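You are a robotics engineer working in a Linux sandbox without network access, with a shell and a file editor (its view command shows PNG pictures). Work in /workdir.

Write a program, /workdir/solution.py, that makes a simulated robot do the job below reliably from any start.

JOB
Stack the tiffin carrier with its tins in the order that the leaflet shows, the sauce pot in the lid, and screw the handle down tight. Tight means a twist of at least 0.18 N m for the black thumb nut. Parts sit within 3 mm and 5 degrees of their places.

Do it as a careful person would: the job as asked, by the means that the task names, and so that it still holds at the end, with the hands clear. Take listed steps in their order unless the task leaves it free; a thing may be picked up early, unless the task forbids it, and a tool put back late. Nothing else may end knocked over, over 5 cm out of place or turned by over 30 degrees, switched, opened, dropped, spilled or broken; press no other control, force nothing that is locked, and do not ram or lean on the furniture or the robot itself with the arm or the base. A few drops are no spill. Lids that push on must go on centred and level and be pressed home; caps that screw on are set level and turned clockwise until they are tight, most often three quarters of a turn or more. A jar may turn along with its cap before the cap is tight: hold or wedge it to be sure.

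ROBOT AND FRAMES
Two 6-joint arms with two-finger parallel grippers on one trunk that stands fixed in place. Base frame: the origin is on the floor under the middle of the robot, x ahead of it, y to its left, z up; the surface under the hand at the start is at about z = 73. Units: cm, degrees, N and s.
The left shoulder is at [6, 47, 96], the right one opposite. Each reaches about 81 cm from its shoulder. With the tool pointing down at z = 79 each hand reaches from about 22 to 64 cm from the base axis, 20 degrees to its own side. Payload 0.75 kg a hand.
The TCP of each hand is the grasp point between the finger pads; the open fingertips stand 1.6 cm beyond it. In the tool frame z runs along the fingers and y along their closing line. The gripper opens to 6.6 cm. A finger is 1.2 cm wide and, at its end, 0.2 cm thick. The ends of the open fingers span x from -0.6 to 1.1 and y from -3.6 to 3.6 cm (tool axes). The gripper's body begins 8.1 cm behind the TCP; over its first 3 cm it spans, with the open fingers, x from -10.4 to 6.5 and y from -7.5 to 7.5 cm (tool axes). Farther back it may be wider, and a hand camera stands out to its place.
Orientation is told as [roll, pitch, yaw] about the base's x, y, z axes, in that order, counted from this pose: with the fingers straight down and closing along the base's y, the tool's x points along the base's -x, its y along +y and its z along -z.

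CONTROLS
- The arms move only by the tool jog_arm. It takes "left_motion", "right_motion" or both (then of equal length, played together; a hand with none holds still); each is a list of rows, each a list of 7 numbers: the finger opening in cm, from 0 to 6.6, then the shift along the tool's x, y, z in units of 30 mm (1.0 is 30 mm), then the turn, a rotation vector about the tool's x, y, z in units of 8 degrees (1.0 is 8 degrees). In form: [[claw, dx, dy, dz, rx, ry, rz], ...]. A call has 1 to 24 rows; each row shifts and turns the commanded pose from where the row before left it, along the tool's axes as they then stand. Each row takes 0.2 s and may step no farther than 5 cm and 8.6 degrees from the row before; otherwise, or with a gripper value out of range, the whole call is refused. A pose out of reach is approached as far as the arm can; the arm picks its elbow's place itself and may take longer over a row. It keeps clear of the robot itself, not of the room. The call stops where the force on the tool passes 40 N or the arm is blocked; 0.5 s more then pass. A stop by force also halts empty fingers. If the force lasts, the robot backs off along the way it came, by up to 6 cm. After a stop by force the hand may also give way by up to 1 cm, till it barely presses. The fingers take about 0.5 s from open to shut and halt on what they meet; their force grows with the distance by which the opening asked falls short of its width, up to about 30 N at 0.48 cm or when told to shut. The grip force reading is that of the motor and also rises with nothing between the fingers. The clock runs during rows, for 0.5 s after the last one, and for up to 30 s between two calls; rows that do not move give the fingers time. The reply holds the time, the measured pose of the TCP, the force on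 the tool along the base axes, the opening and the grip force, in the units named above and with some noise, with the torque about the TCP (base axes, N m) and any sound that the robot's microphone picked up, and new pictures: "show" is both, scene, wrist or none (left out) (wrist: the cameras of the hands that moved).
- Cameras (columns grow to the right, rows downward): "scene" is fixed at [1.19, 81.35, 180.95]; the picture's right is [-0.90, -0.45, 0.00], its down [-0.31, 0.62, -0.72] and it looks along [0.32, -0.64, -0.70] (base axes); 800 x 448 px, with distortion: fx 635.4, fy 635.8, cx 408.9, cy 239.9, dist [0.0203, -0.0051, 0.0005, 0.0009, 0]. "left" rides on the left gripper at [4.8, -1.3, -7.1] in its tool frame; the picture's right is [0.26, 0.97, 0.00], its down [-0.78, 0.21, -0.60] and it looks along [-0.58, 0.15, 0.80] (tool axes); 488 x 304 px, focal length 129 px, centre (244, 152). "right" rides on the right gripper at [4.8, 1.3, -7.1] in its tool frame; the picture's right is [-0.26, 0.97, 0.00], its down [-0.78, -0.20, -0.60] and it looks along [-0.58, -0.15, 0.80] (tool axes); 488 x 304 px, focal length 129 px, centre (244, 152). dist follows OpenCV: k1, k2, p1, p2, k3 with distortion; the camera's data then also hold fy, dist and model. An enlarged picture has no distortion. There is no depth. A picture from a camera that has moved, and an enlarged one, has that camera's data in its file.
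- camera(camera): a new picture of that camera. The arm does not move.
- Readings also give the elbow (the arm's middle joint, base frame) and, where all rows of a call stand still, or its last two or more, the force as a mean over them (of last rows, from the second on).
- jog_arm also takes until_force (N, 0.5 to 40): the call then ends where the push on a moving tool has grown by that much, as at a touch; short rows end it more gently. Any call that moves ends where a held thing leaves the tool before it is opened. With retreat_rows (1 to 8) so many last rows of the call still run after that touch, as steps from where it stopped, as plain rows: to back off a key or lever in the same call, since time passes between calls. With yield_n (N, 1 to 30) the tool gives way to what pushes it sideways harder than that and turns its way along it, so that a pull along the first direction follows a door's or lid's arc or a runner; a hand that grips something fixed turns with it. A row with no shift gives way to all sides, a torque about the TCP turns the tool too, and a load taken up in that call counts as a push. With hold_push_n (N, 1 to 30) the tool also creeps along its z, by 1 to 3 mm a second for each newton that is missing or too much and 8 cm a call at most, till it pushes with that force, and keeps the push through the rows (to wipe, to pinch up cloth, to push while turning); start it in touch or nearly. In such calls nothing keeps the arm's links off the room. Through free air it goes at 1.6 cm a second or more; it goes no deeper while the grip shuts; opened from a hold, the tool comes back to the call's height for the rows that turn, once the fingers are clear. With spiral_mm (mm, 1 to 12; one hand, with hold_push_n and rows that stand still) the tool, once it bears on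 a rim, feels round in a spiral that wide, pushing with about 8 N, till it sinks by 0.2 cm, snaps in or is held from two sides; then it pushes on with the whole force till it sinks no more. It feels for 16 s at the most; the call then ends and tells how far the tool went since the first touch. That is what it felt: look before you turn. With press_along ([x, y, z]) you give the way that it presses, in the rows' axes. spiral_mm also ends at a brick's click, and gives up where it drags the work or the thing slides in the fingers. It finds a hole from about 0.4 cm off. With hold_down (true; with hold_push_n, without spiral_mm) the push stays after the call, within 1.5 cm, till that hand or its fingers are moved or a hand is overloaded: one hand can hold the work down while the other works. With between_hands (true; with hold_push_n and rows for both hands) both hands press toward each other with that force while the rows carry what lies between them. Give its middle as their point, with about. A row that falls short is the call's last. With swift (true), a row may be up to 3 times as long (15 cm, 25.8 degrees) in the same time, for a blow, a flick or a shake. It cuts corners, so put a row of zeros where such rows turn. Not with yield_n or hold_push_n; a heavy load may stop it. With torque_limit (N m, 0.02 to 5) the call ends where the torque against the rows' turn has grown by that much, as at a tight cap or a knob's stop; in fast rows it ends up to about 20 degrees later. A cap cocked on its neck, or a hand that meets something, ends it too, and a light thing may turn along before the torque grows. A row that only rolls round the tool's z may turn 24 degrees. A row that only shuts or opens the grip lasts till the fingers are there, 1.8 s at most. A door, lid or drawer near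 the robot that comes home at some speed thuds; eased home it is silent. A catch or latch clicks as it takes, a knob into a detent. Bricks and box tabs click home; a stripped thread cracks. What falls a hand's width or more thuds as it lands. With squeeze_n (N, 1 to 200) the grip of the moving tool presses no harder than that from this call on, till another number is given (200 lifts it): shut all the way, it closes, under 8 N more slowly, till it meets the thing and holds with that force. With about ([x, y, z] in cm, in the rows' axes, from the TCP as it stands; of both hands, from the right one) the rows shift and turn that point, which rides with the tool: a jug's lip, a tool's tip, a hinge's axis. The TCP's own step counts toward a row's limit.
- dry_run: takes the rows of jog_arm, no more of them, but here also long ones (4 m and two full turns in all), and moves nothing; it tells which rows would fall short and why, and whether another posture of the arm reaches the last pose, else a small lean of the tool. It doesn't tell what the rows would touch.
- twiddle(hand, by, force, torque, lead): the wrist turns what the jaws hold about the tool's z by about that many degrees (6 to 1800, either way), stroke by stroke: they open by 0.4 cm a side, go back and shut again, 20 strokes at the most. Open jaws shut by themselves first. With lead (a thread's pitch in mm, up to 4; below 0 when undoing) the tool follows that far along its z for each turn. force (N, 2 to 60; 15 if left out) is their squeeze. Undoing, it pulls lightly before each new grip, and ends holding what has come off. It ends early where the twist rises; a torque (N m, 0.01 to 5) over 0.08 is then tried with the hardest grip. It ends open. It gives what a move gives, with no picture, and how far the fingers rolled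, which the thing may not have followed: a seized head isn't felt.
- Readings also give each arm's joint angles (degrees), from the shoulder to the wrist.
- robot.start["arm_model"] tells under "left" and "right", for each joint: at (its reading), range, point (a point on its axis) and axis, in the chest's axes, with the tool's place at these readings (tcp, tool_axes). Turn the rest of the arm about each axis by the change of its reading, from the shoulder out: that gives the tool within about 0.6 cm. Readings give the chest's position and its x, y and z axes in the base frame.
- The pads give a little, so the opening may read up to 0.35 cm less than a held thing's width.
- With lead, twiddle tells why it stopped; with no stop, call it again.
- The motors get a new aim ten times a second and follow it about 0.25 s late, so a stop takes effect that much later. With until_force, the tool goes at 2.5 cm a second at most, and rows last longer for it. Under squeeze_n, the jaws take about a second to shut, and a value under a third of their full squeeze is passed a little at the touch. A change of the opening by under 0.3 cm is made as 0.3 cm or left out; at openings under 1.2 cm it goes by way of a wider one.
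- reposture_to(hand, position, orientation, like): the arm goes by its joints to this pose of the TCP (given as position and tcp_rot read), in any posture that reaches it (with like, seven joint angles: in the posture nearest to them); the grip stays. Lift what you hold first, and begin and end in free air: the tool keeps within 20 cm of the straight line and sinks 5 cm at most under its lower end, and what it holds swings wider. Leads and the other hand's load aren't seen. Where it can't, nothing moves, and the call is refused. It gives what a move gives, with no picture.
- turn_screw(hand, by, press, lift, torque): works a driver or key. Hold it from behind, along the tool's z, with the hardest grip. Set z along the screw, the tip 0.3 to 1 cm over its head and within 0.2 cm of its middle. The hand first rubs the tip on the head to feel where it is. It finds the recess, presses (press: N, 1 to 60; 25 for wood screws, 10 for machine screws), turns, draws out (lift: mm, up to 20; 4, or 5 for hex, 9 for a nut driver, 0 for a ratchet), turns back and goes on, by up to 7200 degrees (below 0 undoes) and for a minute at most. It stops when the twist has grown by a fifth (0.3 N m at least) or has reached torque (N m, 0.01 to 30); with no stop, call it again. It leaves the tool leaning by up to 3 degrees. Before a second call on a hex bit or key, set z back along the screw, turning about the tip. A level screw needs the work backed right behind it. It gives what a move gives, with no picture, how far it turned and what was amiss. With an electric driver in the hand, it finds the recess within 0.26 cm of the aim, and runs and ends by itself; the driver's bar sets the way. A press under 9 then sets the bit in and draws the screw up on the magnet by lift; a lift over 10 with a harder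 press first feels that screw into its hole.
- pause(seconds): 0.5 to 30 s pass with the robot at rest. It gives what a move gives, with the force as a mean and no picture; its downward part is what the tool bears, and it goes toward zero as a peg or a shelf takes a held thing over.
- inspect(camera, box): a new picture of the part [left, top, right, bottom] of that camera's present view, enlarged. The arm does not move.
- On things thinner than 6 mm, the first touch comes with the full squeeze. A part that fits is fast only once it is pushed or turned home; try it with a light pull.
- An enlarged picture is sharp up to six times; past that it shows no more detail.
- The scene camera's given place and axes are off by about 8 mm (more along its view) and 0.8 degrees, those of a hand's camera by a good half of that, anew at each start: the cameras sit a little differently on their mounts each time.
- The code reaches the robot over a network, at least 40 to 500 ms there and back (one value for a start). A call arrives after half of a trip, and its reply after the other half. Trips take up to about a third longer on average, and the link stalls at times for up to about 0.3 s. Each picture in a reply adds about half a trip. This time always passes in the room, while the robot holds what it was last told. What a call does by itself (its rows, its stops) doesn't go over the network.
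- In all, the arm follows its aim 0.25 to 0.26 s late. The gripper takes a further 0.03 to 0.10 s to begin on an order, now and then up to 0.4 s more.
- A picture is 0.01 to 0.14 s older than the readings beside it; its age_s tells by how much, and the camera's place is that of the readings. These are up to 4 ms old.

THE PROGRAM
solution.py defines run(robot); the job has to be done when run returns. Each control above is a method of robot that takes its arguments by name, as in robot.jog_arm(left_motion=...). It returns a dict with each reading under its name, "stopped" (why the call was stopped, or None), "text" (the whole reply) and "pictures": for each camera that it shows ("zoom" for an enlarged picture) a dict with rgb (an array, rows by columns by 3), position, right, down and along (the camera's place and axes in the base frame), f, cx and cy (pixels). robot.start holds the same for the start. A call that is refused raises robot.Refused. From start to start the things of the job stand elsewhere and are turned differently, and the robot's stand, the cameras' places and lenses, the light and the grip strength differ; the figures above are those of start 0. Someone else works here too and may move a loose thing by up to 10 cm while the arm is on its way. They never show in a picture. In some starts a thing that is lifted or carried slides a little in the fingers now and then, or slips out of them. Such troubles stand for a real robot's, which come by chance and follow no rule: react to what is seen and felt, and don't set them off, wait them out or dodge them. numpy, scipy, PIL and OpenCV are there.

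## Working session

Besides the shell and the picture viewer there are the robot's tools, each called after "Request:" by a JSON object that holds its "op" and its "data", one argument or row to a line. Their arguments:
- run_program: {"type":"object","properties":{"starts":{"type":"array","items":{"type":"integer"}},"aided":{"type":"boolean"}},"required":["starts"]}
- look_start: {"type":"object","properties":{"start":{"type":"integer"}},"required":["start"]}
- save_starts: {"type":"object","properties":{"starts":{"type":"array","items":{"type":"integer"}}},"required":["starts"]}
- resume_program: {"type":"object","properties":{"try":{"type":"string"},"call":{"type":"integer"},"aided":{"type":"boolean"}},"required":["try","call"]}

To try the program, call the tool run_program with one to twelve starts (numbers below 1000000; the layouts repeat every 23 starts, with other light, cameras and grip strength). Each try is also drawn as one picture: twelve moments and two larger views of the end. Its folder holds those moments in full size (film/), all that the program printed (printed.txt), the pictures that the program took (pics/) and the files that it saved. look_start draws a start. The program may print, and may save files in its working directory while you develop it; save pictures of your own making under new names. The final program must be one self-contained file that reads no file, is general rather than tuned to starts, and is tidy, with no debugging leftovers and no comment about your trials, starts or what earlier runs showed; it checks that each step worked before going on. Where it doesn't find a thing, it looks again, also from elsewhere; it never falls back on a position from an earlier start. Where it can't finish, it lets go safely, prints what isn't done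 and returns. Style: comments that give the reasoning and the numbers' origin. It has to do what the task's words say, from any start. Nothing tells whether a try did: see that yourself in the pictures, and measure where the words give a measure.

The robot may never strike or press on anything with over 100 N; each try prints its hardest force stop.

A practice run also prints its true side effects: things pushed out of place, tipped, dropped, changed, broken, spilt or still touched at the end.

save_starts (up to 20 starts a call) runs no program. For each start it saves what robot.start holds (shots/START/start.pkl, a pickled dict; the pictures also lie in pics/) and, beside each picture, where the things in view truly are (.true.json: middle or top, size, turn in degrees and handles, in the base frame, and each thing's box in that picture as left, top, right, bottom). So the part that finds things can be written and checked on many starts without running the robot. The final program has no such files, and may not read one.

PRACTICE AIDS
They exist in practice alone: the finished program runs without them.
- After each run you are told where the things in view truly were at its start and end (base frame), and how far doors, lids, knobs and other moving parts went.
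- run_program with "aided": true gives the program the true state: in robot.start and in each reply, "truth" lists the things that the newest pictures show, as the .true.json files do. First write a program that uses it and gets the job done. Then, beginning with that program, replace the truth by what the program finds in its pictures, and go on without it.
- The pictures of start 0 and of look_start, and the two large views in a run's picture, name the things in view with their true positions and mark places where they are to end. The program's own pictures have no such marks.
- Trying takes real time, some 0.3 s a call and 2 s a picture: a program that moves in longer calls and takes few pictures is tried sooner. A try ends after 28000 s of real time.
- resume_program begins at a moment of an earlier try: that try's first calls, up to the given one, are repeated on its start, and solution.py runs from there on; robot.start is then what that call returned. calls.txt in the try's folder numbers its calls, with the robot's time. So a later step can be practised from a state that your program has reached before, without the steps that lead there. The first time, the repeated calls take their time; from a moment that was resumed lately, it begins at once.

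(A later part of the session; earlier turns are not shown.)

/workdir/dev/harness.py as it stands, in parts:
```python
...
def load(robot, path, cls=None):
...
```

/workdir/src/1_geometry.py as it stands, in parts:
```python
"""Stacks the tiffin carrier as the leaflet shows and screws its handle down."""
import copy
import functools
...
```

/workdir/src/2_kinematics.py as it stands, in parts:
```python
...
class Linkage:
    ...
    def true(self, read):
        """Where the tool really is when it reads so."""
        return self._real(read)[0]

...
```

```bash
cd /workdir && cat src/8_room.py src/9_job.py src/9b_plans.py
```

```text
# ---------------------------------------------------------------------------
# Keeping clear: the room between a hand, its load and everything else
# ---------------------------------------------------------------------------

def gap_to(solids, pose, cloud):
    """The least distance from a shape at `pose` to a cloud of points; 5 cm stands for any more."""
    local = carry(inv(pose), cloud)
    local = local[bounds(solids).distance(local) < 5]
    if not len(local):
        return 5.
    return min(5., *(solid.distance(local).min() for solid in solids))


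class Room:
    """The surroundings, less the things that a move is meant to touch, with shapes (solids, pose) added."""

    def __init__(self, world, *left_out, added=()):
        self.board = world.board.pose[:3, 3]
        shapes = [(t.solids, t.pose) for t in world.things if t not in (world.board, *left_out)]
        self.cloud = np.vstack([carry(pose, skin(solids)) for solids, pose in [*shapes, *added]])

    def furniture(self, points):
        """The least distance from points to the furniture.

        The leaflet, 27 high and 42 wide, stands 3 cm behind the board; walls rise 13 cm
        beyond the board's ends; the robot's stand is 83 high and ends at x = 20.
        """
        x, y, _ = (points - self.board).T
        leaflet = np.maximum(np.maximum(20 - x, np.abs(y) - 26), points[:, 2] - TABLE_TOP - 28)
        stand = np.maximum(points[:, 0] - 20, points[:, 2] - 84)
        return min(leaflet.min(), stand.min(), 57 - np.abs(y).max())

    def around(self, arm, tool, gap=None, load=None):
        """The room round a hand at `tool`, and round its load, which is (solids, pose in the hand)."""
        blocks = arm.blocks(gap)
        points = carry(tool, corners(blocks))
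        # The fingertips have to come close to the board; the body behind them doesn't.
        body = points[corners(blocks)[:, 2] < -2, 2].min() - BOARD_TOP
        room = min(gap_to(blocks, tool, self.cloud), self.furniture(points), body)
        _, _, elbow, wrist, _, _ = arm.chain(arm.joints(tool))[1]
        along = np.clip((self.cloud - elbow) @ (wrist - elbow) / FOREARM ** 2, 0, 1)
        room = min(room, np.linalg.norm(self.cloud - elbow - np.outer(along, wrist - elbow), axis=1).min() - 3.5)
        if load:
            solids, pose = load[0], tool @ load[1]
            room = min(room, gap_to(solids, pose, self.cloud), self.furniture(carry(pose, skin(solids))))
        return room


def sweep(arm, a, b):
    """Poses from a to b. The wrist moves as the first three joints would move it, and the
    tool turns about the vertical, the way round that its last joint allows: a level load stays level."""
    qa, qb = arm.joints(a), arm.joints(b)
    spin = (qb - qa) @ [1, 0, 0, 0, 0, -1]
    rest = np.r_[0, 0, 0, to_vector(inv(a) @ turn_z(-spin) @ b)[3:]]
    for count in itertools.count(int(max(abs(spin) / 7, np.abs(qb - qa)[:3].max() / 4)) + 1, 3):
        poses = [a]
        for t in np.arange(1, count + 1) / count:
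            pose = turn_z(t * spin) @ a @ from_vector(t * rest)
            pose[:3, 3] = arm.chain(qa + t * (qb - qa))[1][3]
            poses.append(pose @ shift(z=HAND))
        steps = np.abs([to_vector(inv(p) @ q) for p, q in zip(poses, poses[1:])])
        if np.linalg.norm(steps[:, :3], axis=1).max() < 2.5 and np.linalg.norm(steps[:, 3:], axis=1).max() < 7.5:
            return poses[1:]


def lifted(arm, tool, z, nearer=0.):
    """The pose raised to height z, and drawn toward the shoulder by `nearer` or as far as reach asks."""
    pose = shift(z=max(z - tool[2, 3], 0)) @ tool
    wrist = carry(pose, [0, 0, -HAND]) - arm.shoulder
    out = np.hypot(*wrist[:2])
    limit = np.sqrt(max(59 ** 2 - wrist[2] ** 2, 0))      # the straight arm spans 60.6
    return shift(*(wrist[:2] / out * (max(min(out - nearer, limit), min(out, 24)) - out))) @ pose


def route(arm, start, goal, room, load=None):
    """The lowest clear way between two readings, so that what slips falls least far; None if there is none."""
    # 2.5 cm covers the sag and the lag of an arm on the move; the ends may be closer to things than that.
    needed = [min(room.around(arm, arm.true(end), load=load) - .3, 2.5) for end in (start, goal)]
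    lowest = min(start[2, 3], goal[2, 3])
    for nearer, z in itertools.product((0, 10, 20), (lowest, *(TABLE_TOP + h for h in (9, 13, 18, 23, 28, 33)))):
        if z < lowest:
            continue
        stops = [start, lifted(arm, start, z, nearer), lifted(arm, goal, z, nearer), goal]
        poses = [pose for a, b in zip(stops, stops[1:]) if not np.allclose(a, b) for pose in sweep(arm, a, b)]

        def clear(pose):
            eased = [room_at_end + .3 * np.linalg.norm(pose[:3, 3] - end[:3, 3])
                     for room_at_end, end in zip(needed, (start, goal))]
            return arm.slack(pose) > -4 and room.around(arm, arm.true(pose), load=load) >= min(*eased, 2.5)

        if all(clear(pose) for pose in poses[len(poses) // 2:] + poses[:len(poses) // 2]):
            return poses
    return None


# ---------------------------------------------------------------------------
# Looking round
# ---------------------------------------------------------------------------

PARKED = np.array([0., -30., 110., 0., 100., 0.])       # joints: the hand high up, ahead of its shoulder
# Views of the right arm that cover its half of the table from above the rods, with the wrist
# turned enough to tell its errors apart: the TCP's place, its heading, and leans ahead and aside.
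VIEWS = [((31, -42, 103), 0, 0, 0), ((51, -42, 103), 0, 8, 0), ((44, -30, 102), 100, 0, 12),
         ((50, -17, 103), 15, 15, 0), ((46, -13, 103), 15, 52, 0), ((33, -13, 103), 0, 0, -8),
         ((42, -26, 102), -75, 0, -10)]
PARTS = [(colour + " tin", "tin") for colour in TIN_COLOURS] + [
    ("lid", "lid"), ("frame", "frame"), ("pot", "pot"), ("handle", "handle"), ("nut 1", "nut"), ("nut 2", "nut")]
GRID = np.dstack([*(np.indices(MAP_SIZE) * CELL + CORNER[:, None, None]), np.full(MAP_SIZE, BOARD_TOP)])


def view_pose(arm, place, yaw, ahead, aside):
    return (shift(*np.multiply(place, [1, arm.side, 1])) @ turn_z(arm.side * yaw) @ turn_y(-ahead)
            @ turn_x(arm.side * aside) @ DOWN)


def feet(thing):
    """Points that must be on the board for a thing to stand flat on it."""
    return carry(thing.pose, RODS if thing.kind == "handle" else np.zeros((1, 3)))


class Scout:
    """Finds the things and keeps track of them."""

    def __init__(self, robot):
        self.left, self.right = self.arms = [Arm(robot, "left"), Arm(robot, "right")]
        self.world, self.part = World(self.arms), {}

    def survey(self):
        for arm in self.arms:
            # Tipping the shoulder back lifts the hand, also from the edge of its reach.
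            arm.send(sweep(arm, arm.aim, arm.forward(arm.joints(arm.aim) + [0, -10, 0, 0, 5, 0])))
        pictures = []
        for arm in (self.right, self.left):
            arm.send(sweep(arm, arm.aim, arm.forward(PARKED)))
            arm.sync()
        for arm in self.arms:
            for view in VIEWS:
                arm.send(sweep(arm, arm.aim, view_pose(arm, *view)))
                pictures.append(arm.picture())
            arm.send(sweep(arm, arm.aim, arm.forward(PARKED)))
        self.calibrate(pictures)
        chart = Map(pictures)
        for name, kind in PARTS:
            self.part[name] = Thing(name, kind, None)
            if not self.find(self.part[name], chart):
                raise Trouble(f"the {name} is not to be seen")

    def calibrate(self, pictures):
        """The board's straight edges, seen in many postures, give the arms' errors."""
        world = self.world
        balance(pictures)
        world.board = Thing("board", "board", Place(find_board(pictures), [3, 3, .01, .02, .02, 3]))
        world.things.append(world.board)
        world.refine([board_only(picture) for picture in pictures], world.board, (6, 3), .25)
        world.sightings.clear()
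        if len(world.refine(pictures, world.board, (1.5, .7), .25)) < len(pictures) / 2:
            raise Trouble("the board's edges don't match the pictures")

    def find(self, thing, chart):
        """Searches the map for a thing, where nothing else is known to be."""
        world = self.world
        score, headings = search(chart, thing.kind, thing.name.split()[0])
        free = world.inside(GRID) > -13
        for other in world.things:
            if other not in (thing, world.board) and not other.place.hand:
                reach = {"nut": 2.2, "pot": 3, "handle": 1.5}.get(other.kind, 5.5)
                free &= np.linalg.norm(GRID[..., :2] - other.pose[:2, 3], axis=2) > reach
        cell = np.unravel_index(np.where(free, score, -9).argmax(), MAP_SIZE)
        pose = shift(*GRID[cell]) @ turn_z(headings[cell])
        thing.place = Place(pose, LOOSE)
        if thing not in world.things:
            world.things.append(thing)
        fits = world.refine(chart.pictures, thing, (1.2, .5), .4)
        if world.inside(feet(thing)).min() > .8 and tilt(thing.pose) < 4:
            thing.place.guess, thing.place.spread = shift(z=BOARD_TOP - thing.pose[2, 3]) @ upright(thing.pose), FLAT
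            world.adjust()
        print(thing.name, round(score[cell], 2), thing.pose[:3, 3], round(heading(thing.pose)), round(tilt(thing.pose), 1), np.array([f.match for f in fits]))
        return score[cell] > .7


# ---------------------------------------------------------------------------
# Grasps, and choosing where to take and to put things
# ---------------------------------------------------------------------------

# pose: the tool in the thing's frame. opening: the fingers on the way in. width: what they close on.
# fits: the part can go onto the carrier when held so.
Grasp = collections.namedtuple("Grasp", "pose opening width cost fits")
ABOVE = 5.      # the hand looks from this high over a grasp, and leaves by the same way


def pinch(azimuth, radius, z, spin, lean, depth):
    """A tool whose pads meet a point, with the fingertips `depth` beyond it, leaning about its closing line.

    At a spin of 90 degrees the closing line is radial. The pads' middle is 0.2 cm along the tool's x.
    A leaning finger's corner hangs lower, so it goes in less deep.
    """
    return (turn_z(azimuth) @ shift(radius, 0, z) @ turn_z(spin) @ DOWN @ turn_y(lean)
            @ shift(-.2 * (radius > 0), 0, depth - 1.6 - .55 * abs(np.sin(lean * RAD))))


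@functools.lru_cache(None)
def grasps(kind, side):
    leans, found = (0, 12, -12, 24, -24), []
    for azimuth, lean in itertools.product(range(0, 360, 15), leans):
        cost, from_ear = abs(lean) / 12, min(azimuth % 180, -azimuth % 180)
        if kind == "tin" and from_ear >= 30:
            # By the wall, short of the food. Only half way between the ears does the hand pass
            # between the rods, and only on one side of the fingers does the camera see an ear.
            found += [Grasp(pinch(azimuth, 5.36, 3., spin * side, lean, .85), 2.6, .26, cost + (spin > 0),
                            from_ear == 90 and spin < 0 and not lean) for spin in (-90, 90)]
        elif kind == "lid":
            found.append(Grasp(pinch(azimuth, 0, 1.1, 90, lean, .45), OPEN, 5.2, cost, not from_ear and cost < 2))
        elif kind == "pot":
            found.append(Grasp(pinch(azimuth, 0, 2., 90, lean, .45), 6.2, 4.4, cost, cost < 2))
        elif kind == "nut":
            found.append(Grasp(pinch(azimuth, 0, 1.3, 90, lean, .65), 4., 2.6, cost, not lean))
        elif kind == "handle" and not from_ear:
            found.append(Grasp(pinch(azimuth, 0, 4.4, 0, lean, .9), 3.6, 1.64, cost, cost < 2))
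        elif kind == "frame" and not from_ear:
            # By a rod below its thread, closing along the frame so that it can't swing down.
            found += [Grasp(pinch(azimuth, ROD_X, 16.2, spin, lean, .8), 3., .6, cost, False) for spin in (-90, 90)]
    return found


def merit(arm, pose, grasp, room):
    """How good a grasp of a thing at `pose` is; None where it is out of reach or too close to something."""
    tool = pose @ grasp.pose
    ease = arm.ease(tool)
    ease = min(ease, arm.ease(shift(z=ABOVE) @ tool)) if ease > 2 else ease
    if ease <= 2:
        return None
    clear = min(room.around(arm, shift(z=z) @ tool, grasp.opening) for z in (0, 2.5))
    if clear < .5 or room.around(arm, shift(z=ABOVE) @ tool, OPEN) < 1:
        return None
    return min(ease, 20) / 10 + min(clear, 2.5) - grasp.cost


def ranked(arm, thing, pose, room, fitting=False):
    """The possible grasps of a thing at `pose` as (merit, grasp), best first."""
    options = [(merit(arm, pose, grasp, room), grasp) for grasp in grasps(thing.kind, arm.side)
               if grasp.fits or not fitting]
    return sorted((option for option in options if option[0] is not None), key=lambda option: -option[0])


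def spots(world, margin, step):
    """Level places on the board, `margin` within its edge."""
    points = carry(world.board.pose, [[u, v, .8] for u in np.arange(margin - 44, 44.1 - margin, step)
                                      for v in np.arange(margin - 17, 17.1 - margin, step)])
    return np.c_[points[:, :2], np.full(len(points), BOARD_TOP)]


def reach(arm, points):
    return np.linalg.norm((points - arm.shoulder)[..., :2], axis=-1)


def plan_move(world, thing, room, wanted):
    """An arm, its grasp and a free place to take a thing to, such that `wanted(place)` holds.

    `wanted` gives a merit or None. Places come first that are roomy and that both the
    arm and the right one reach with ease: 50 cm is 7 short of the reach with the tool upright.
    """
    left, right = world.arms
    radius = {"nut": 1.3, "pot": 2.2, "handle": 5.}.get(thing.kind, TIN_RADIUS)
    points = spots(world, min(radius + 1.5, 4.5), 2.)
    free = np.array([np.linalg.norm(room.cloud[:, :2] - point[:2], axis=1).min() for point in points]) - radius
    plans = []
    for arm in (right, left):
        picks = ranked(arm, thing, thing.pose, room)
        strain = sum(np.abs(reach(a, points) - 41).clip(9) for a in (arm, right))
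        order = np.argsort(strain - 2 * free.clip(max=7) + .1 * np.linalg.norm(points - thing.pose[:3, 3], axis=1))
        good = 0
        for point in points[[i for i in order if free[i] > 1.5][:60] if picks else []]:
            for angle in range(0, 360, 15 if radius > 3 else 45):
                place = shift(*point) @ turn_z(angle)
                if world.inside(feet(thing, place)).min() < 2.5 or gap_to(thing.solids, place, room.cloud) < 1.5:
                    continue
                later = wanted(place)
                both = ((merit(arm, place, grasp, room), first, grasp) for first, grasp in picks[:30])
                option = later is not None and next((option for option in both if option[0] is not None), None)
                if option:
                    # A long turn of the wrist makes a thing swing in the fingers.
                    turn = abs(arm.joints(place @ option[2].pose)[5] - arm.joints(thing.pose @ option[2].pose)[5])
                    plans.append((later + option[0] + option[1] - turn / 180, arm, option[2], place))
            good += bool(plans)
            if good == 4:
                break
        if plans:
            return max(plans, key=lambda plan: plan[0])[1:]
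    return None
```

```bash
cd /workdir && cat dev/harness.py dev/j.py dev/e5.py dev/e6.py dev/m.py dev/mk.sh dev/off.py dev/lay.py; python dev/lay.py
```

```text
import pickle, time, sys, os, glob, traceback
np.set_printoptions(precision=2, suppress=True, linewidth=200)
class Counted:
    def __init__(s, robot, n=0): s.r, s.n, s.start, s.Refused, s.last = robot, n, robot.start, robot.Refused, robot.start
    def __getattr__(s, k):
        f = getattr(s.r, k)
        def call(**a):
            s.n += 1; s.last = f(**a); return s.last
        return call
class _P(pickle.Pickler):
    def persistent_id(s, o):
        if isinstance(o, Counted): return 'robot'
        if isinstance(o, type) and o.__name__ in globals() and globals()[o.__name__] is o and o.__module__ == Counted.__module__: return 'c:' + o.__name__
        if isinstance(o, dict) and 'pictures' in o: return 'reply'
def save(job, tag=''):
    rb = job.arms[0].robot
    with open(f'state_{rb.n}.pkl', 'wb') as f: _P(f).dump(job)
    print('SAVED', rb.n, tag)
def load(robot, path, cls=None):
    rb = Counted(robot, int(path.split('_')[-1][:-4])) if robot else None
    class U(pickle.Unpickler):
        def persistent_load(s, p): return rb if p == 'robot' else (robot.start if robot else {}) if p == 'reply' else globals().get(p[2:], Scout)
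    job = U(open(path, 'rb')).load()
    if cls: job.__class__ = cls
    for a in job.arms:
        a.__dict__.setdefault('play', np.zeros(6)); a.__dict__.setdefault('synced', True)
    for t in job.world.things:
        if not getattr(t, 'stack', None): t.solids = tuple(SHAPES[t.kind])
    return job
def debug(*a): print(*[round(float(x),2) if isinstance(x,(float,np.floating)) else x for x in a])
np.set_printoptions(legacy="1.25")
def pp(T): return '%s h%.1f t%.1f' % (T[:3, 3], heading(T), tilt(T))
_note = Arm.note
def _logged(self, reply):
    _note(self, reply); self.pending = True
_send = Arm.send
def _send2(self, aims, **k):
    try: _send(self, aims, **k)
    finally:
        import json
        open('moves.jsonl', 'a').write(json.dumps(dict(arm=self.name, n=self.robot.n, t=self.reply['time'], aims=[self.joints(a).round(3).tolist() for a in aims[-6:]], read=self.joints(self.read).round(3).tolist(), q=self.reply[self.name + '_joint angles'], F=self.force.tolist(), gap=self.gap, stop=self.reply['stopped'])) + '\n')
Arm.send = _send2
IN_HAND=np.array([.4,.4,.4,5,5,5])
def pinch(radius, azimuth, z, spin, lean):
    return turn_z(azimuth) @ shift(radius, 0, z) @ turn_z(spin) @ DOWN @ turn_y(lean) @ shift(-.2, 0, -1.6)
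def st(a,tag,goal=None):
    print(tag,a.robot.n,a.reply['time'],'F',a.force,'gap',a.gap,a.reply[a.name+'_grip_force'],'lag',a.aim[:3,3]-a.read[:3,3],'' if goal is None else a.miss(goal))
class J(Scout):
    def travel(s,arm,goal,load=None,*out):
        t0=time.time();poses=route(arm,arm.tool,goal,Room(s.world,*out),load);print('route',len(poses),max(p[2,3] for p in poses),time.time()-t0)
        aims=[shift(z=.4)@arm.as_read(p) for p in poses]
        arm.send(between(arm.aim,aims[0],3,7)+aims[1:])
    def look(s,arm,*things,doubts=(.8,.3)):
        p=arm.picture()
        for t in things:
            f=s.world.refine([p],t,doubts,.4);print('  look',t.name,[round(x.match,2) for x in f],[len(x.points) for x in f],pp(t.pose),'trust',round(s.world.sightings[-1].trust,2))
        return p
    def pick(s,arm,thing,local,opening,up=2):
        s.travel(arm,shift(z=5)@thing.pose@local);st(arm,'pre',shift(z=5)@thing.pose@local)
        s.look(arm,thing);goal=thing.pose@local
        arm.claw=opening;arm.settle(shift(z=2)@goal);st(arm,'above',shift(z=2)@goal)
        arm.settle(goal);st(arm,'at',goal)
        arm.grip(0);st(arm,'shut',goal)
        thing.place=Place(inv(arm.tool)@thing.pose,IN_HAND,arm)
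        arm.settle(shift(z=up)@goal,.3);st(arm,'up',shift(z=up)@goal)
        s.look(arm,thing);print('in hand',to_vector(inv(thing.place.guess)@thing.place.pose))
    def put(s,arm,thing,pose,opening):
        goal=pose@inv(thing.place.pose)
        s.travel(arm,shift(z=2)@goal,(thing.solids,thing.place.pose));s.look(arm,thing)
        goal=pose@inv(thing.place.pose)
        arm.settle(shift(z=.8)@goal);st(arm,'above',shift(z=.8)@goal)
        arm.move(goal);st(arm,'at',goal)
        arm.grip(opening);thing.place=Place(pose,FLAT);arm.move(shift(z=5)@goal);arm.grip(OPEN);s.look(arm,thing)
def camera_at(arm,eye,at,off=22):
    a=np.subtract(at,eye);a/=np.linalg.norm(a);d=UP-a*a[2];d/=np.linalg.norm(d)
    C=shift(*eye);C[:3,:3]=np.c_[np.cross(d,a),d,a]
    return C@turn_x(-off)@inv(arm.mount)
def observe(job,G,F,loosen=True,zoom=True):
    W=job.world;a,L=job.right,job.left
    if loosen:
        F.place=Place(F.pose,[.3,.3,.02,.3,.3,2]);G.place=Place(G.place.pose,IN_HAND,a)
    P=[a.picture(),L.picture()]
    for t in (F,G): W.refine(P,t,(.6,.3),.4)
    if zoom:
        Z=[L.zoom(P[1],carry(F.pose,x+[0,0,ROD_TOP+1]),2.5) for x in RODS]+[a.zoom(P[0],carry(F.pose,RODS[1]+[0,0,ROD_TOP+1]),2.)]
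        for t in (F,G):
            f=W.refine(Z,t,(.2,.1),.3);print('   ',t.name,np.array([x.match for x in f]),[len(x.points) for x in f],np.array([s.trust for s in W.sightings if s.place is t.place]),pp(t.pose))
    print('  holes',(carry(inv(F.pose)@G.pose,RODS*np.sign((inv(F.pose)@G.pose)[0,0])+[0,0,2.28])-RODS-[0,0,ROD_TOP]).ravel()*10,'inhand',to_vector(inv(G.place.guess)@G.place.pose))
def run(robot):
    job=load(robot,'/workdir/runs/019_start5/state_75.pkl',J);a=job.right;F=job.part['frame'];G=job.part['green tin'];L=job.left
    job.world.forget(F.place)
    top=carry(F.pose,[0,0,ROD_TOP]);T=camera_at(L,top+27*carry(turn_z(85)@turn_y(-15),[1,0,0]),top-[0,0,5])
    job.travel(L,T);p=L.picture();job.find(F,Map([p]))
    flip=0 if (inv(F.pose)@G.pose)[0,0]>0 else 180
    def goal(h,dx=0,dy=0): return F.pose@shift(dx,dy,ROD_TOP+h-2.28)@turn_z(flip)@inv(G.place.pose)
    a.settle(goal(1.5));observe(job,G,F);observe(job,G,F)
    holes=lambda:carry(G.place.pose,RODS+[0,0,2.28])
    a.settle(goal(.4),.2);st(a,'low',goal(.4));n=a.robot.n
    print('trim',a.trim(goal(.4),holes(),.03),a.robot.n-n);observe(job,G,F)
    save(job,'low')
    a.nudge([0,1.3,0,0,0,0]);st(a,'plunge');observe(job,G,F)
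def observe(job,G,F,loosen=True,zoom=True):
    W=job.world;a,L=job.right,job.left
    if loosen:
        F.place=Place(F.pose,[.3,.3,.1,2,2,2]);G.place=Place(G.place.pose,IN_HAND,a)
    P=[a.picture(),L.picture()]
    for t in (F,G): W.refine(P,t,(1.,.6,.3),.4)
    if zoom:
        Z=[L.zoom(P[1],carry(F.pose,x+[0,0,ROD_TOP+1]),2.5) for x in RODS]+[a.zoom(P[0],carry(F.pose,RODS[1]+[0,0,ROD_TOP+1]),2.)]
        for t in (F,G):
            f=W.refine(Z,t,(.2,.1),.3);0 and print('   ',t.name,np.array([x.match for x in f]),[len(x.points) for x in f],np.array([s.trust for s in W.sightings if s.place is t.place]),pp(t.pose))
    print('  holes',(carry(inv(F.pose)@G.pose,RODS*np.sign((inv(F.pose)@G.pose)[0,0])+[0,0,2.28])-RODS-[0,0,ROD_TOP]).ravel()*10,'F',pp(F.pose),'inhand',to_vector(inv(G.place.guess)@G.place.pose))
def run(robot):
    job=load(robot,'/workdir/runs/020_start5/state_110.pkl',J);a=job.right;F=job.part['frame'];G=job.part['green tin'];L=job.left
    flip=0 if (inv(F.pose)@G.pose)[0,0]>0 else 180
    def goal(h,dx=0,dy=0,dw=0): return upright(F.pose)@shift(dx,dy,ROD_TOP+h-2.28)@turn_z(flip+dw/7.4/RAD)@inv(G.place.pose)
    holes=lambda:carry(G.place.pose,RODS+[0,0,2.28])
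    for d in ((0,0,.1),(-.15,0,0),(0,.15,0),(0,0,-.15),(.2,0,0),(0,-.2,0),(0,0,.2),(-.25,0,0)):
        a.settle(goal(.4,*d),.2);n=a.robot.n
        print(d,'trim',round(a.trim(goal(.4,*d),holes(),.03),3),a.robot.n-n);observe(job,G,F)
        z=a.tool[2,3];a.nudge([0,1.3,0,0,0,0]);z1=a.tool[2,3];a.move(shift(z=-1.2)@a.tool,.3);print('  down',z-z1,z1-a.tool[2,3]);observe(job,G,F)
        a.move(shift(z=z+.5-a.tool[2,3])@a.tool,.5);observe(job,G,F,zoom=False)
import sys,glob,cv2,numpy as np
# m.py run_dir [ncols width] patterns...
d=glob.glob('/workdir/runs/'+sys.argv[1]+'*')[0];nc=int(sys.argv[2]);w=int(sys.argv[3]);fs=[]
for p in sys.argv[4:]: fs+=sorted(glob.glob(f'{d}/{p}' if '/' in p else f'{d}/pics/{p}*.png'))
ims=[]
for f in fs:
    i=cv2.imread(f);i=cv2.resize(i,(w,int(i.shape[0]*w/i.shape[1])),interpolation=cv2.INTER_AREA if w<i.shape[1] else cv2.INTER_CUBIC);cv2.putText(i,f.split('/')[-1][:-4],(3,14),0,.5,(0,0,255),1);ims.append(i)
H=max(i.shape[0] for i in ims);o=np.zeros((H*((len(ims)+nc-1)//nc),w*nc,3),np.uint8)
for k,a in enumerate(ims): o[k//nc*H:k//nc*H+a.shape[0],k%nc*w:k%nc*w+w]=a
cv2.imwrite('/workdir/pics/a.png',o);print(len(fs))
#!/bin/bash
# mk.sh tail.py : build solution.py from src + dev harness + tail
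cd /workdir; cat src/[1-9]*.py dev/harness.py $(for f in "$@"; do echo dev/$f; done) > solution.py
import glob,json,pickle,sys,time
exec(''.join(open(f).read() for f in sorted(glob.glob('/workdir/src/[1-9]*.py'))))
np.set_printoptions(precision=2,suppress=True,linewidth=200)
def loadpic(f):
    p=json.load(open(f[:-4]+'.json'));p['rgb']=cv2.imread(f)[:,:,::-1].copy();p['name']=f.split('_')[-1][:-4];return p
def readpose(r,h):
    T=shift(*r[h+'_position']);T[:3,:3]=Rotation.from_euler('xyz',r[h+'_tcp_rot'],degrees=True).as_matrix();return T@DOWN
def survey(st,run=13):
    s=pickle.load(open(f'/workdir/shots/{st}/start.pkl','rb'))
    arms={h:Linkage((6,47*g,96),inv(readpose(s,h))@camera_pose(s['pictures'][h])) for h,g in(('left',1),('right',-1))}
    out=[]
    for f in sorted(glob.glob('/workdir/runs/%03d_start%d/pics/*.png'%(run,st))):
        if '/000' in f: continue
        p=loadpic(f)
        if p['name']!='zoom': h=p['name']
        out.append(Picture(p,arms[h],6.6))
    return list(arms.values()),out
def truth(st):
    seen={}
    for f in glob.glob(f'/workdir/shots/{st%23}/pics/*.true.json'):
        for t in json.load(open(f))['things']: seen[(t['name'],tuple(t['centre']))]=t
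    return list(seen.values())
def sheet(ims,nc,path='/workdir/pics/a.png',w=None):
    if w: ims=[cv2.resize(i,(w,int(i.shape[0]*w/i.shape[1])),interpolation=cv2.INTER_AREA) for i in ims]
    H=max(i.shape[0] for i in ims);W=max(i.shape[1] for i in ims)
    o=np.zeros((H*((len(ims)+nc-1)//nc),W*nc,3),np.uint8)
    for i,a in enumerate(ims): o[i//nc*H:i//nc*H+a.shape[0],i%nc*W:i%nc*W+a.shape[1]]=a
    cv2.imwrite(path,o)
def draw(pic,u,k=2,im=None,col=(0,255,255)):
    if im is None: im=cv2.resize(pic.rgb[:,:,::-1],None,fx=k,fy=k,interpolation=cv2.INTER_CUBIC)
    for x,y in u: cv2.circle(im,(int(((x+.5)*k-.5)*8),int(((y+.5)*k-.5)*8)),6,col,-1,cv2.LINE_AA,3)
    return im
exec(open('/workdir/dev/harness.py').read().split('_note = ')[0])
def rd(run): return glob.glob('/workdir/runs/%s*'%run)[0]
def pic(job,run,n,gap=6.6,arm=None):
    f=glob.glob('%s/pics/%03d_*.png'%(rd(run),n))[0];p=loadpic(f)
    if arm is None:
        if p['name']=='zoom':
            k=n
            while True:
                k-=1;g=glob.glob('%s/pics/%03d_*.png'%(rd(run),k))
                if g and 'zoom' not in g[0] and np.allclose(loadpic(g[0])['position'],p['position'],atol=.3): arm=loadpic(g[0])['name'];break
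        else: arm=p['name']
    return Picture(p,getattr(job,arm),gap[arm] if isinstance(gap,dict) else gap)
def overlay(W,p,things,k=2,doubts=(.3,.1),im=None):
    for t in things:
        pose=t.pose;f=None
        for d in doubts:
            f=W.fit(p,t,d,pose)
            if f: pose=p.camera()@f.found
        if f: im=draw(p,p.pixels(carry(f.found,f.points)),k,im)
        elif not doubts:
            P=inv(p.camera())@pose;pts=outline(t.solids,inv(P)[:3,3],.15,lambda x:p.shows(carry(P,x)))[0];im=draw(p,p.pixels(carry(P,pts)),k,im)
    return im if im is not None else draw(p,[],k)
from off import *
for st in range(23):
    T=truth(st);s=''
    for n,k in (('frame','F'),('green','G'),('red ','R'),('white','W'),('yellow','Y'),('lid','L'),('pot','P'),('handle','H'),('nut','N')):
        for t in T:
            if n in t['name']: s+=' %s(%.0f,%.0f%s%s)'%(k,t['centre'][0],t['centre'][1],',%d'%(t['yaw']%180) if k not in 'FPN' else '',' t%d'%t['tilt'] if t['tilt'] else '')
    print(st,s)Traceback (most recent call last):
  File "/workdir/dev/lay.py", line 1, in <module>
    from off import *
  File "/workdir/dev/off.py", line 2, in <module>
    exec(''.join(open(f).read() for f in sorted(glob.glob('/workdir/src/[1-9]*.py'))))
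    ~~~~^^^^^^^^^^^^^^^^^^^^^^^^^^^^^^^^^^^^^^^^^^^^^^^^^^^^^^^^^^^^^^^^^^^^^^^^^^^^^^
  File "<string>", line 1084, in <module>
NameError: name 'collections' is not defined. Did you forget to import 'collections'?
```

View /workdir/start0/pics/000_scene.png

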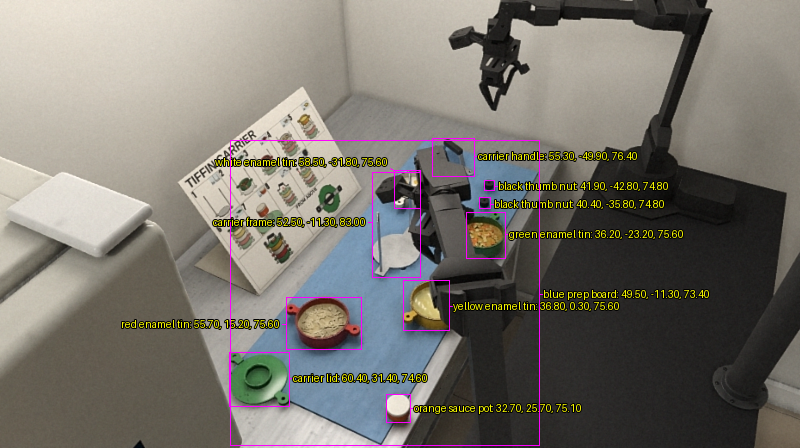

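```bash
cd /workdir && sed -i 's/^import copy$/import collections\nimport copy/' src/1_geometry.py && mv src/9_job.py src/9a_scout.py && rm -f .gitignore && python dev/lay.py; python - <<'E'
import json,glob
for st in (0,8,12,21):
    for f in glob.glob(f'/workdir/shots/{st}/pics/000_scene.true.json'):
        d=json.load(open(f))
        for t in d['things']:
            if st==0 or 'nut' in t['name'] or 'handle' in t['name']: print(st,{k:v for k,v in t.items() if k!='box'})
        print([k for k in d])
E
```

```text
0  F(52,-11) G(36,-23,85) R(56,15,4) W(58,-32,90) Y(37,0,63) L(60,31,166) P(33,26) H(55,-50,153) N(40,-36) N(42,-43)
1  F(48,-6) G(32,-31,66) R(54,14,90) W(54,-27,90) Y(36,16,16) L(52,40,108 t5) P(31,30) H(56,-46,62) N(38,-10) N(48,-38)
2  F(48,-6) G(38,-27,90) R(54,14,90) W(52,-26,77) Y(37,16,88) L(50,38,157 t8) P(32,36) H(56,-44,171) N(41,-50) N(37,-43)
3  F(58,-6) G(42,-43,97) R(64,14,90) W(64,-27,90) Y(46,14,150) L(63,35,10) P(38,38 t20) H(60,-49,1) N(47,-12) N(63,-40)
4  F(48,-6) G(36,-33,169) R(54,14,90) W(54,-27,90) Y(32,12,81) L(50,38,27 t8) P(26,32 t17) H(51,-43,0) N(42,-48) N(54,-52)
5  F(48,-6) G(38,-27,90) R(54,14,90) W(54,-27,90) Y(33,18,98) L(52,36,23) P(38,34) H(51,-49,159) N(38,-46) N(33,-45)
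6  F(42,-6) G(33,-27,90) R(48,12,87) W(48,-29,71) Y(28,6,89) L(50,33,23) P(28,30) H(42,-49,165) N(27,-40) N(40,-43)
7  F(42,-11) G(29,-33,23) R(42,10,146) W(48,-32,90) Y(26,-13,84) L(40,34,175 t7) P(34,23) H(48,-52,166) N(36,-52) N(40,-45)
8  F(48,-6) G(31,-12,68) R(54,14,90) W(50,-31,43) Y(38,14,90) L(52,37,157) P(28,9) H(37,-52,37 t4) N(26,-32 t90) N(54,-48)
9  F(48,-6) G(34,-27,86) R(54,14,90) W(44,-51,1 t8) Y(33,-1,96) L(46,35,100) P(30,29) H(51,-34,73) N(44,-30) N(31,-51 t7)
10  F(58,-6) G(48,-27,90) R(61,15,91) W(64,-27,90) Y(43,16,128) L(62,38,167 t8) P(39,32) H(58,-47,77 t4) N(68,-47) N(35,-41 t90)
11  F(42,-11) G(26,-23,77) R(49,12,85) W(48,-32,90) Y(33,9,90) L(53,32,72) P(35,26) H(52,-49,156) N(28,-50) N(24,-39)
12  F(52,-6) G(40,-30,83) R(58,14,90) W(56,-45,89) Y(40,16,8) L(53,34,116) P(33,36) H(41,-53,1 t92) N(36,-11) N(62,-21)
13  F(48,-16) G(32,-47,111) R(54,4,90) W(54,-37,90) Y(33,4,81) L(53,24,26) P(28,28 t19) H(60,-55,106) N(50,-60) N(28,-30)
14  F(48,-6) G(31,-19,96) R(54,14,90) W(54,-27,90) Y(32,11,65) L(58,37,75) P(37,27) H(57,-45,53) N(46,-48) N(40,-42)
15  F(48,-6) G(38,-27,90) R(44,15,166) W(54,-27,90) Y(35,-4,89) L(57,36,78) P(28,23) H(28,-28,93) N(29,-44) N(42,-49)
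16  F(48,-6) G(38,-28,0) R(54,14,90) W(54,-27,90) Y(32,7,71) L(53,35,131) P(32,28) H(53,-44,4) N(32,-38) N(47,-52 t90)
17  F(42,-11) G(33,-32,90) R(48,9,90) W(48,-32,90) Y(33,9,90) L(38,29,149) P(23,4) H(28,-47,160) N(21,-35 t90) N(34,-57)
18  F(48,-6) G(31,-23,105) R(54,14,90) W(52,-27,24) Y(33,13,131) L(57,36,109) P(30,34) H(51,-43,0) N(56,-49) N(29,-43)
19  F(48,-11) G(31,-26,62) R(54,9,90) W(54,-32,90) Y(35,10,94) L(49,33,129 t6) P(35,31) H(40,-56,113 t4) N(30,-46) N(53,-55)
20  F(52,-6) G(43,-27,90) R(58,15,105) W(58,-27,90) Y(43,14,90) L(55,39,58 t6) P(39,30) H(32,-46,77 t4) N(49,-48) N(56,-50)
21  F(48,-6) G(32,-19,101) R(54,14,90) W(56,-44,131) Y(38,14,90) L(46,35,154) P(31,39 t18) H(35,-45,8) N(32,-38) N(35,-54 t180)
22  F(48,-6) G(33,-31,88) R(54,14,90) W(54,-27,90) Y(33,11,104) L(51,34,86) P(30,36) H(49,-43,19) N(45,-52) N(51,-52)
0 {'name': 'green enamel tin', 'centre': [36.2, -23.2, 75.6], 'size': [17.0, 11.0, 3.6], 'yaw': -95.0, 'tilt': 0, 'foot_top_z': [73.8, 77.4]}
0 {'name': 'red enamel tin', 'centre': [55.7, 15.2, 75.6], 'size': [17.0, 11.0, 3.6], 'yaw': -176.0, 'tilt': 0, 'foot_top_z': [73.8, 77.4]}
0 {'name': 'white enamel tin', 'centre': [58.5, -31.8, 75.6], 'size': [17.0, 11.0, 3.6], 'yaw': -90.0, 'tilt': 0, 'foot_top_z': [73.8, 77.4]}
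0 {'name': 'yellow enamel tin', 'centre': [36.8, 0.3, 75.6], 'size': [17.0, 11.0, 3.6], 'yaw': -117.0, 'tilt': 0, 'foot_top_z': [73.8, 77.4]}
0 {'name': 'carrier lid', 'centre': [60.4, 31.4, 74.6], 'size': [17.0, 11.2, 1.6], 'yaw': 166.0, 'tilt': 0, 'foot_top_z': [73.8, 75.4]}
0 {'name': 'orange sauce pot', 'centre': [32.7, 25.7, 75.1], 'size': [4.4, 4.4, 2.7], 'yaw': 108.0, 'tilt': 0, 'foot_top_z': [73.8, 76.5]}
0 {'name': 'carrier handle', 'centre': [55.3, -49.9, 76.4], 'size': [17.0, 2.2, 5.2], 'yaw': -27.0, 'tilt': 0, 'foot_top_z': [73.8, 79.0]}
0 {'name': 'black thumb nut', 'centre': [40.4, -35.8, 74.8], 'size': [2.6, 2.6, 2.0], 'yaw': 14.0, 'tilt': 0, 'foot_top_z': [73.8, 75.8]}
0 {'name': 'black thumb nut', 'centre': [41.9, -42.8, 74.8], 'size': [2.6, 2.6, 2.0], 'yaw': 98.0, 'tilt': 0, 'foot_top_z': [73.8, 75.8]}
0 {'name': 'blue prep board', 'centre': [49.5, -11.3, 73.4], 'size': [88.0, 34.0, 0.8], 'yaw': -90.0, 'tilt': 0, 'foot_top_z': [73.0, 73.8]}
0 {'name': 'carrier frame', 'centre': [52.5, -11.3, 83.0], 'size': [17.0, 11.2, 18.5], 'yaw': -90.0, 'tilt': 0, 'foot_top_z': [73.8, 92.3]}
['time_s', 'things']
8 {'name': 'carrier handle', 'centre': [37.4, -52.2, 76.1], 'size': [17.0, 2.2, 5.2], 'yaw': -143.0, 'tilt': 4, 'foot_top_z': [73.0, 79.3]}
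8 {'name': 'black thumb nut', 'centre': [25.7, -31.5, 74.3], 'size': [2.6, 2.6, 2.0], 'yaw': -90.0, 'tilt': 90, 'foot_top_z': [72.8, 75.9]}
8 {'name': 'black thumb nut', 'centre': [53.5, -48.4, 74.8], 'size': [2.6, 2.6, 2.0], 'yaw': -32.0, 'tilt': 0, 'foot_top_z': [73.8, 75.8]}
['time_s', 'things']
12 {'name': 'carrier handle', 'centre': [40.7, -53.1, 74.0], 'size': [17.0, 2.2, 5.2], 'yaw': 1.0, 'tilt': 92, 'foot_top_z': [72.8, 75.2]}
12 {'name': 'black thumb nut', 'centre': [35.7, -10.9, 74.8], 'size': [2.6, 2.6, 2.0], 'yaw': 37.0, 'tilt': 0, 'foot_top_z': [73.8, 75.8]}
12 {'name': 'black thumb nut', 'centre': [62.4, -21.2, 74.8], 'size': [2.6, 2.6, 2.0], 'yaw': 149.0, 'tilt': 0, 'foot_top_z': [73.8, 75.8]}
['time_s', 'things']
21 {'name': 'carrier handle', 'centre': [34.8, -44.8, 76.4], 'size': [17.0, 2.2, 5.2], 'yaw': 8.0, 'tilt': 0, 'foot_top_z': [73.8, 79.0]}
21 {'name': 'black thumb nut', 'centre': [31.5, -38.0, 74.8], 'size': [2.6, 2.6, 2.0], 'yaw': -122.0, 'tilt': 0, 'foot_top_z': [73.8, 75.8]}
21 {'name': 'black thumb nut', 'centre': [35.2, -54.0, 74.0], 'size': [2.6, 2.6, 2.0], 'yaw': 14.0, 'tilt': 180, 'foot_top_z': [73.0, 75.0]}
['time_s', 'things']
```

```bash
cd /workdir && ls runs; ls runs/022_start5 | head -20; ls runs/022_start5/film; tail -5 runs/022_start5/calls.txt; ls pics; ls runs/013_start0/pics
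```

```text
003_start4
004_start4
005_start4
006_start5
007_start5
008_start5
009_start5
010_start5
011_start5
012_start0
012_start1
012_start10
012_start11
012_start2
012_start3
012_start4
012_start5
012_start6
012_start7
012_start8
012_start9
013_start1
013_start10
013_start12
013_start13
013_start17
013_start19
013_start21
013_start3
013_start5
013_start7
013_start8
013_start9
014_start5
015_start5
016_start5
017_start5
018_start5
019_start5
020_start5
021_start5
022_start5
calls.txt
film
film.png
moves.jsonl
pics
printed.txt
solution.py
00_142s.png
01_150s.png
02_167s.png
03_177s.png
04_198s.png
05_208s.png
06_233s.png
07_247s.png
08_277s.png
09_291s.png
10_324s.png
11_341s.png
301 336.5 s inspect
302 336.8 s inspect
303 340.5 s jog_arm
304 340.7 s camera
305 340.9 s camera
a.png
b.png
m0.png
m1.png
m2.png
m3.pngls: cannot access 'runs/013_start0/pics': No such file or directory
```

View /workdir/runs/022_start5/film.png

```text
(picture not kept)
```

```bash
cd /workdir && ls runs/013_start8/pics; python dev/m.py 013_start8 3 488 0 
```

```text
000_left.json
000_left.png
000_right.json
000_right.png
000_scene.json
000_scene.png
006_left.json
006_left.png
008_left.json
008_left.png
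011_left.json
011_left.png
013_left.json
013_left.png
016_left.json
016_left.png
017_zoom.json
017_zoom.png
019_left.json
019_left.png
022_left.json
022_left.png
026_right.json
026_right.png
028_right.json
028_right.png
031_right.json
031_right.png
033_right.json
033_right.png
036_right.json
036_right.png
037_zoom.json
037_zoom.png
039_right.json
039_right.png
042_right.json
042_right.png
19
```

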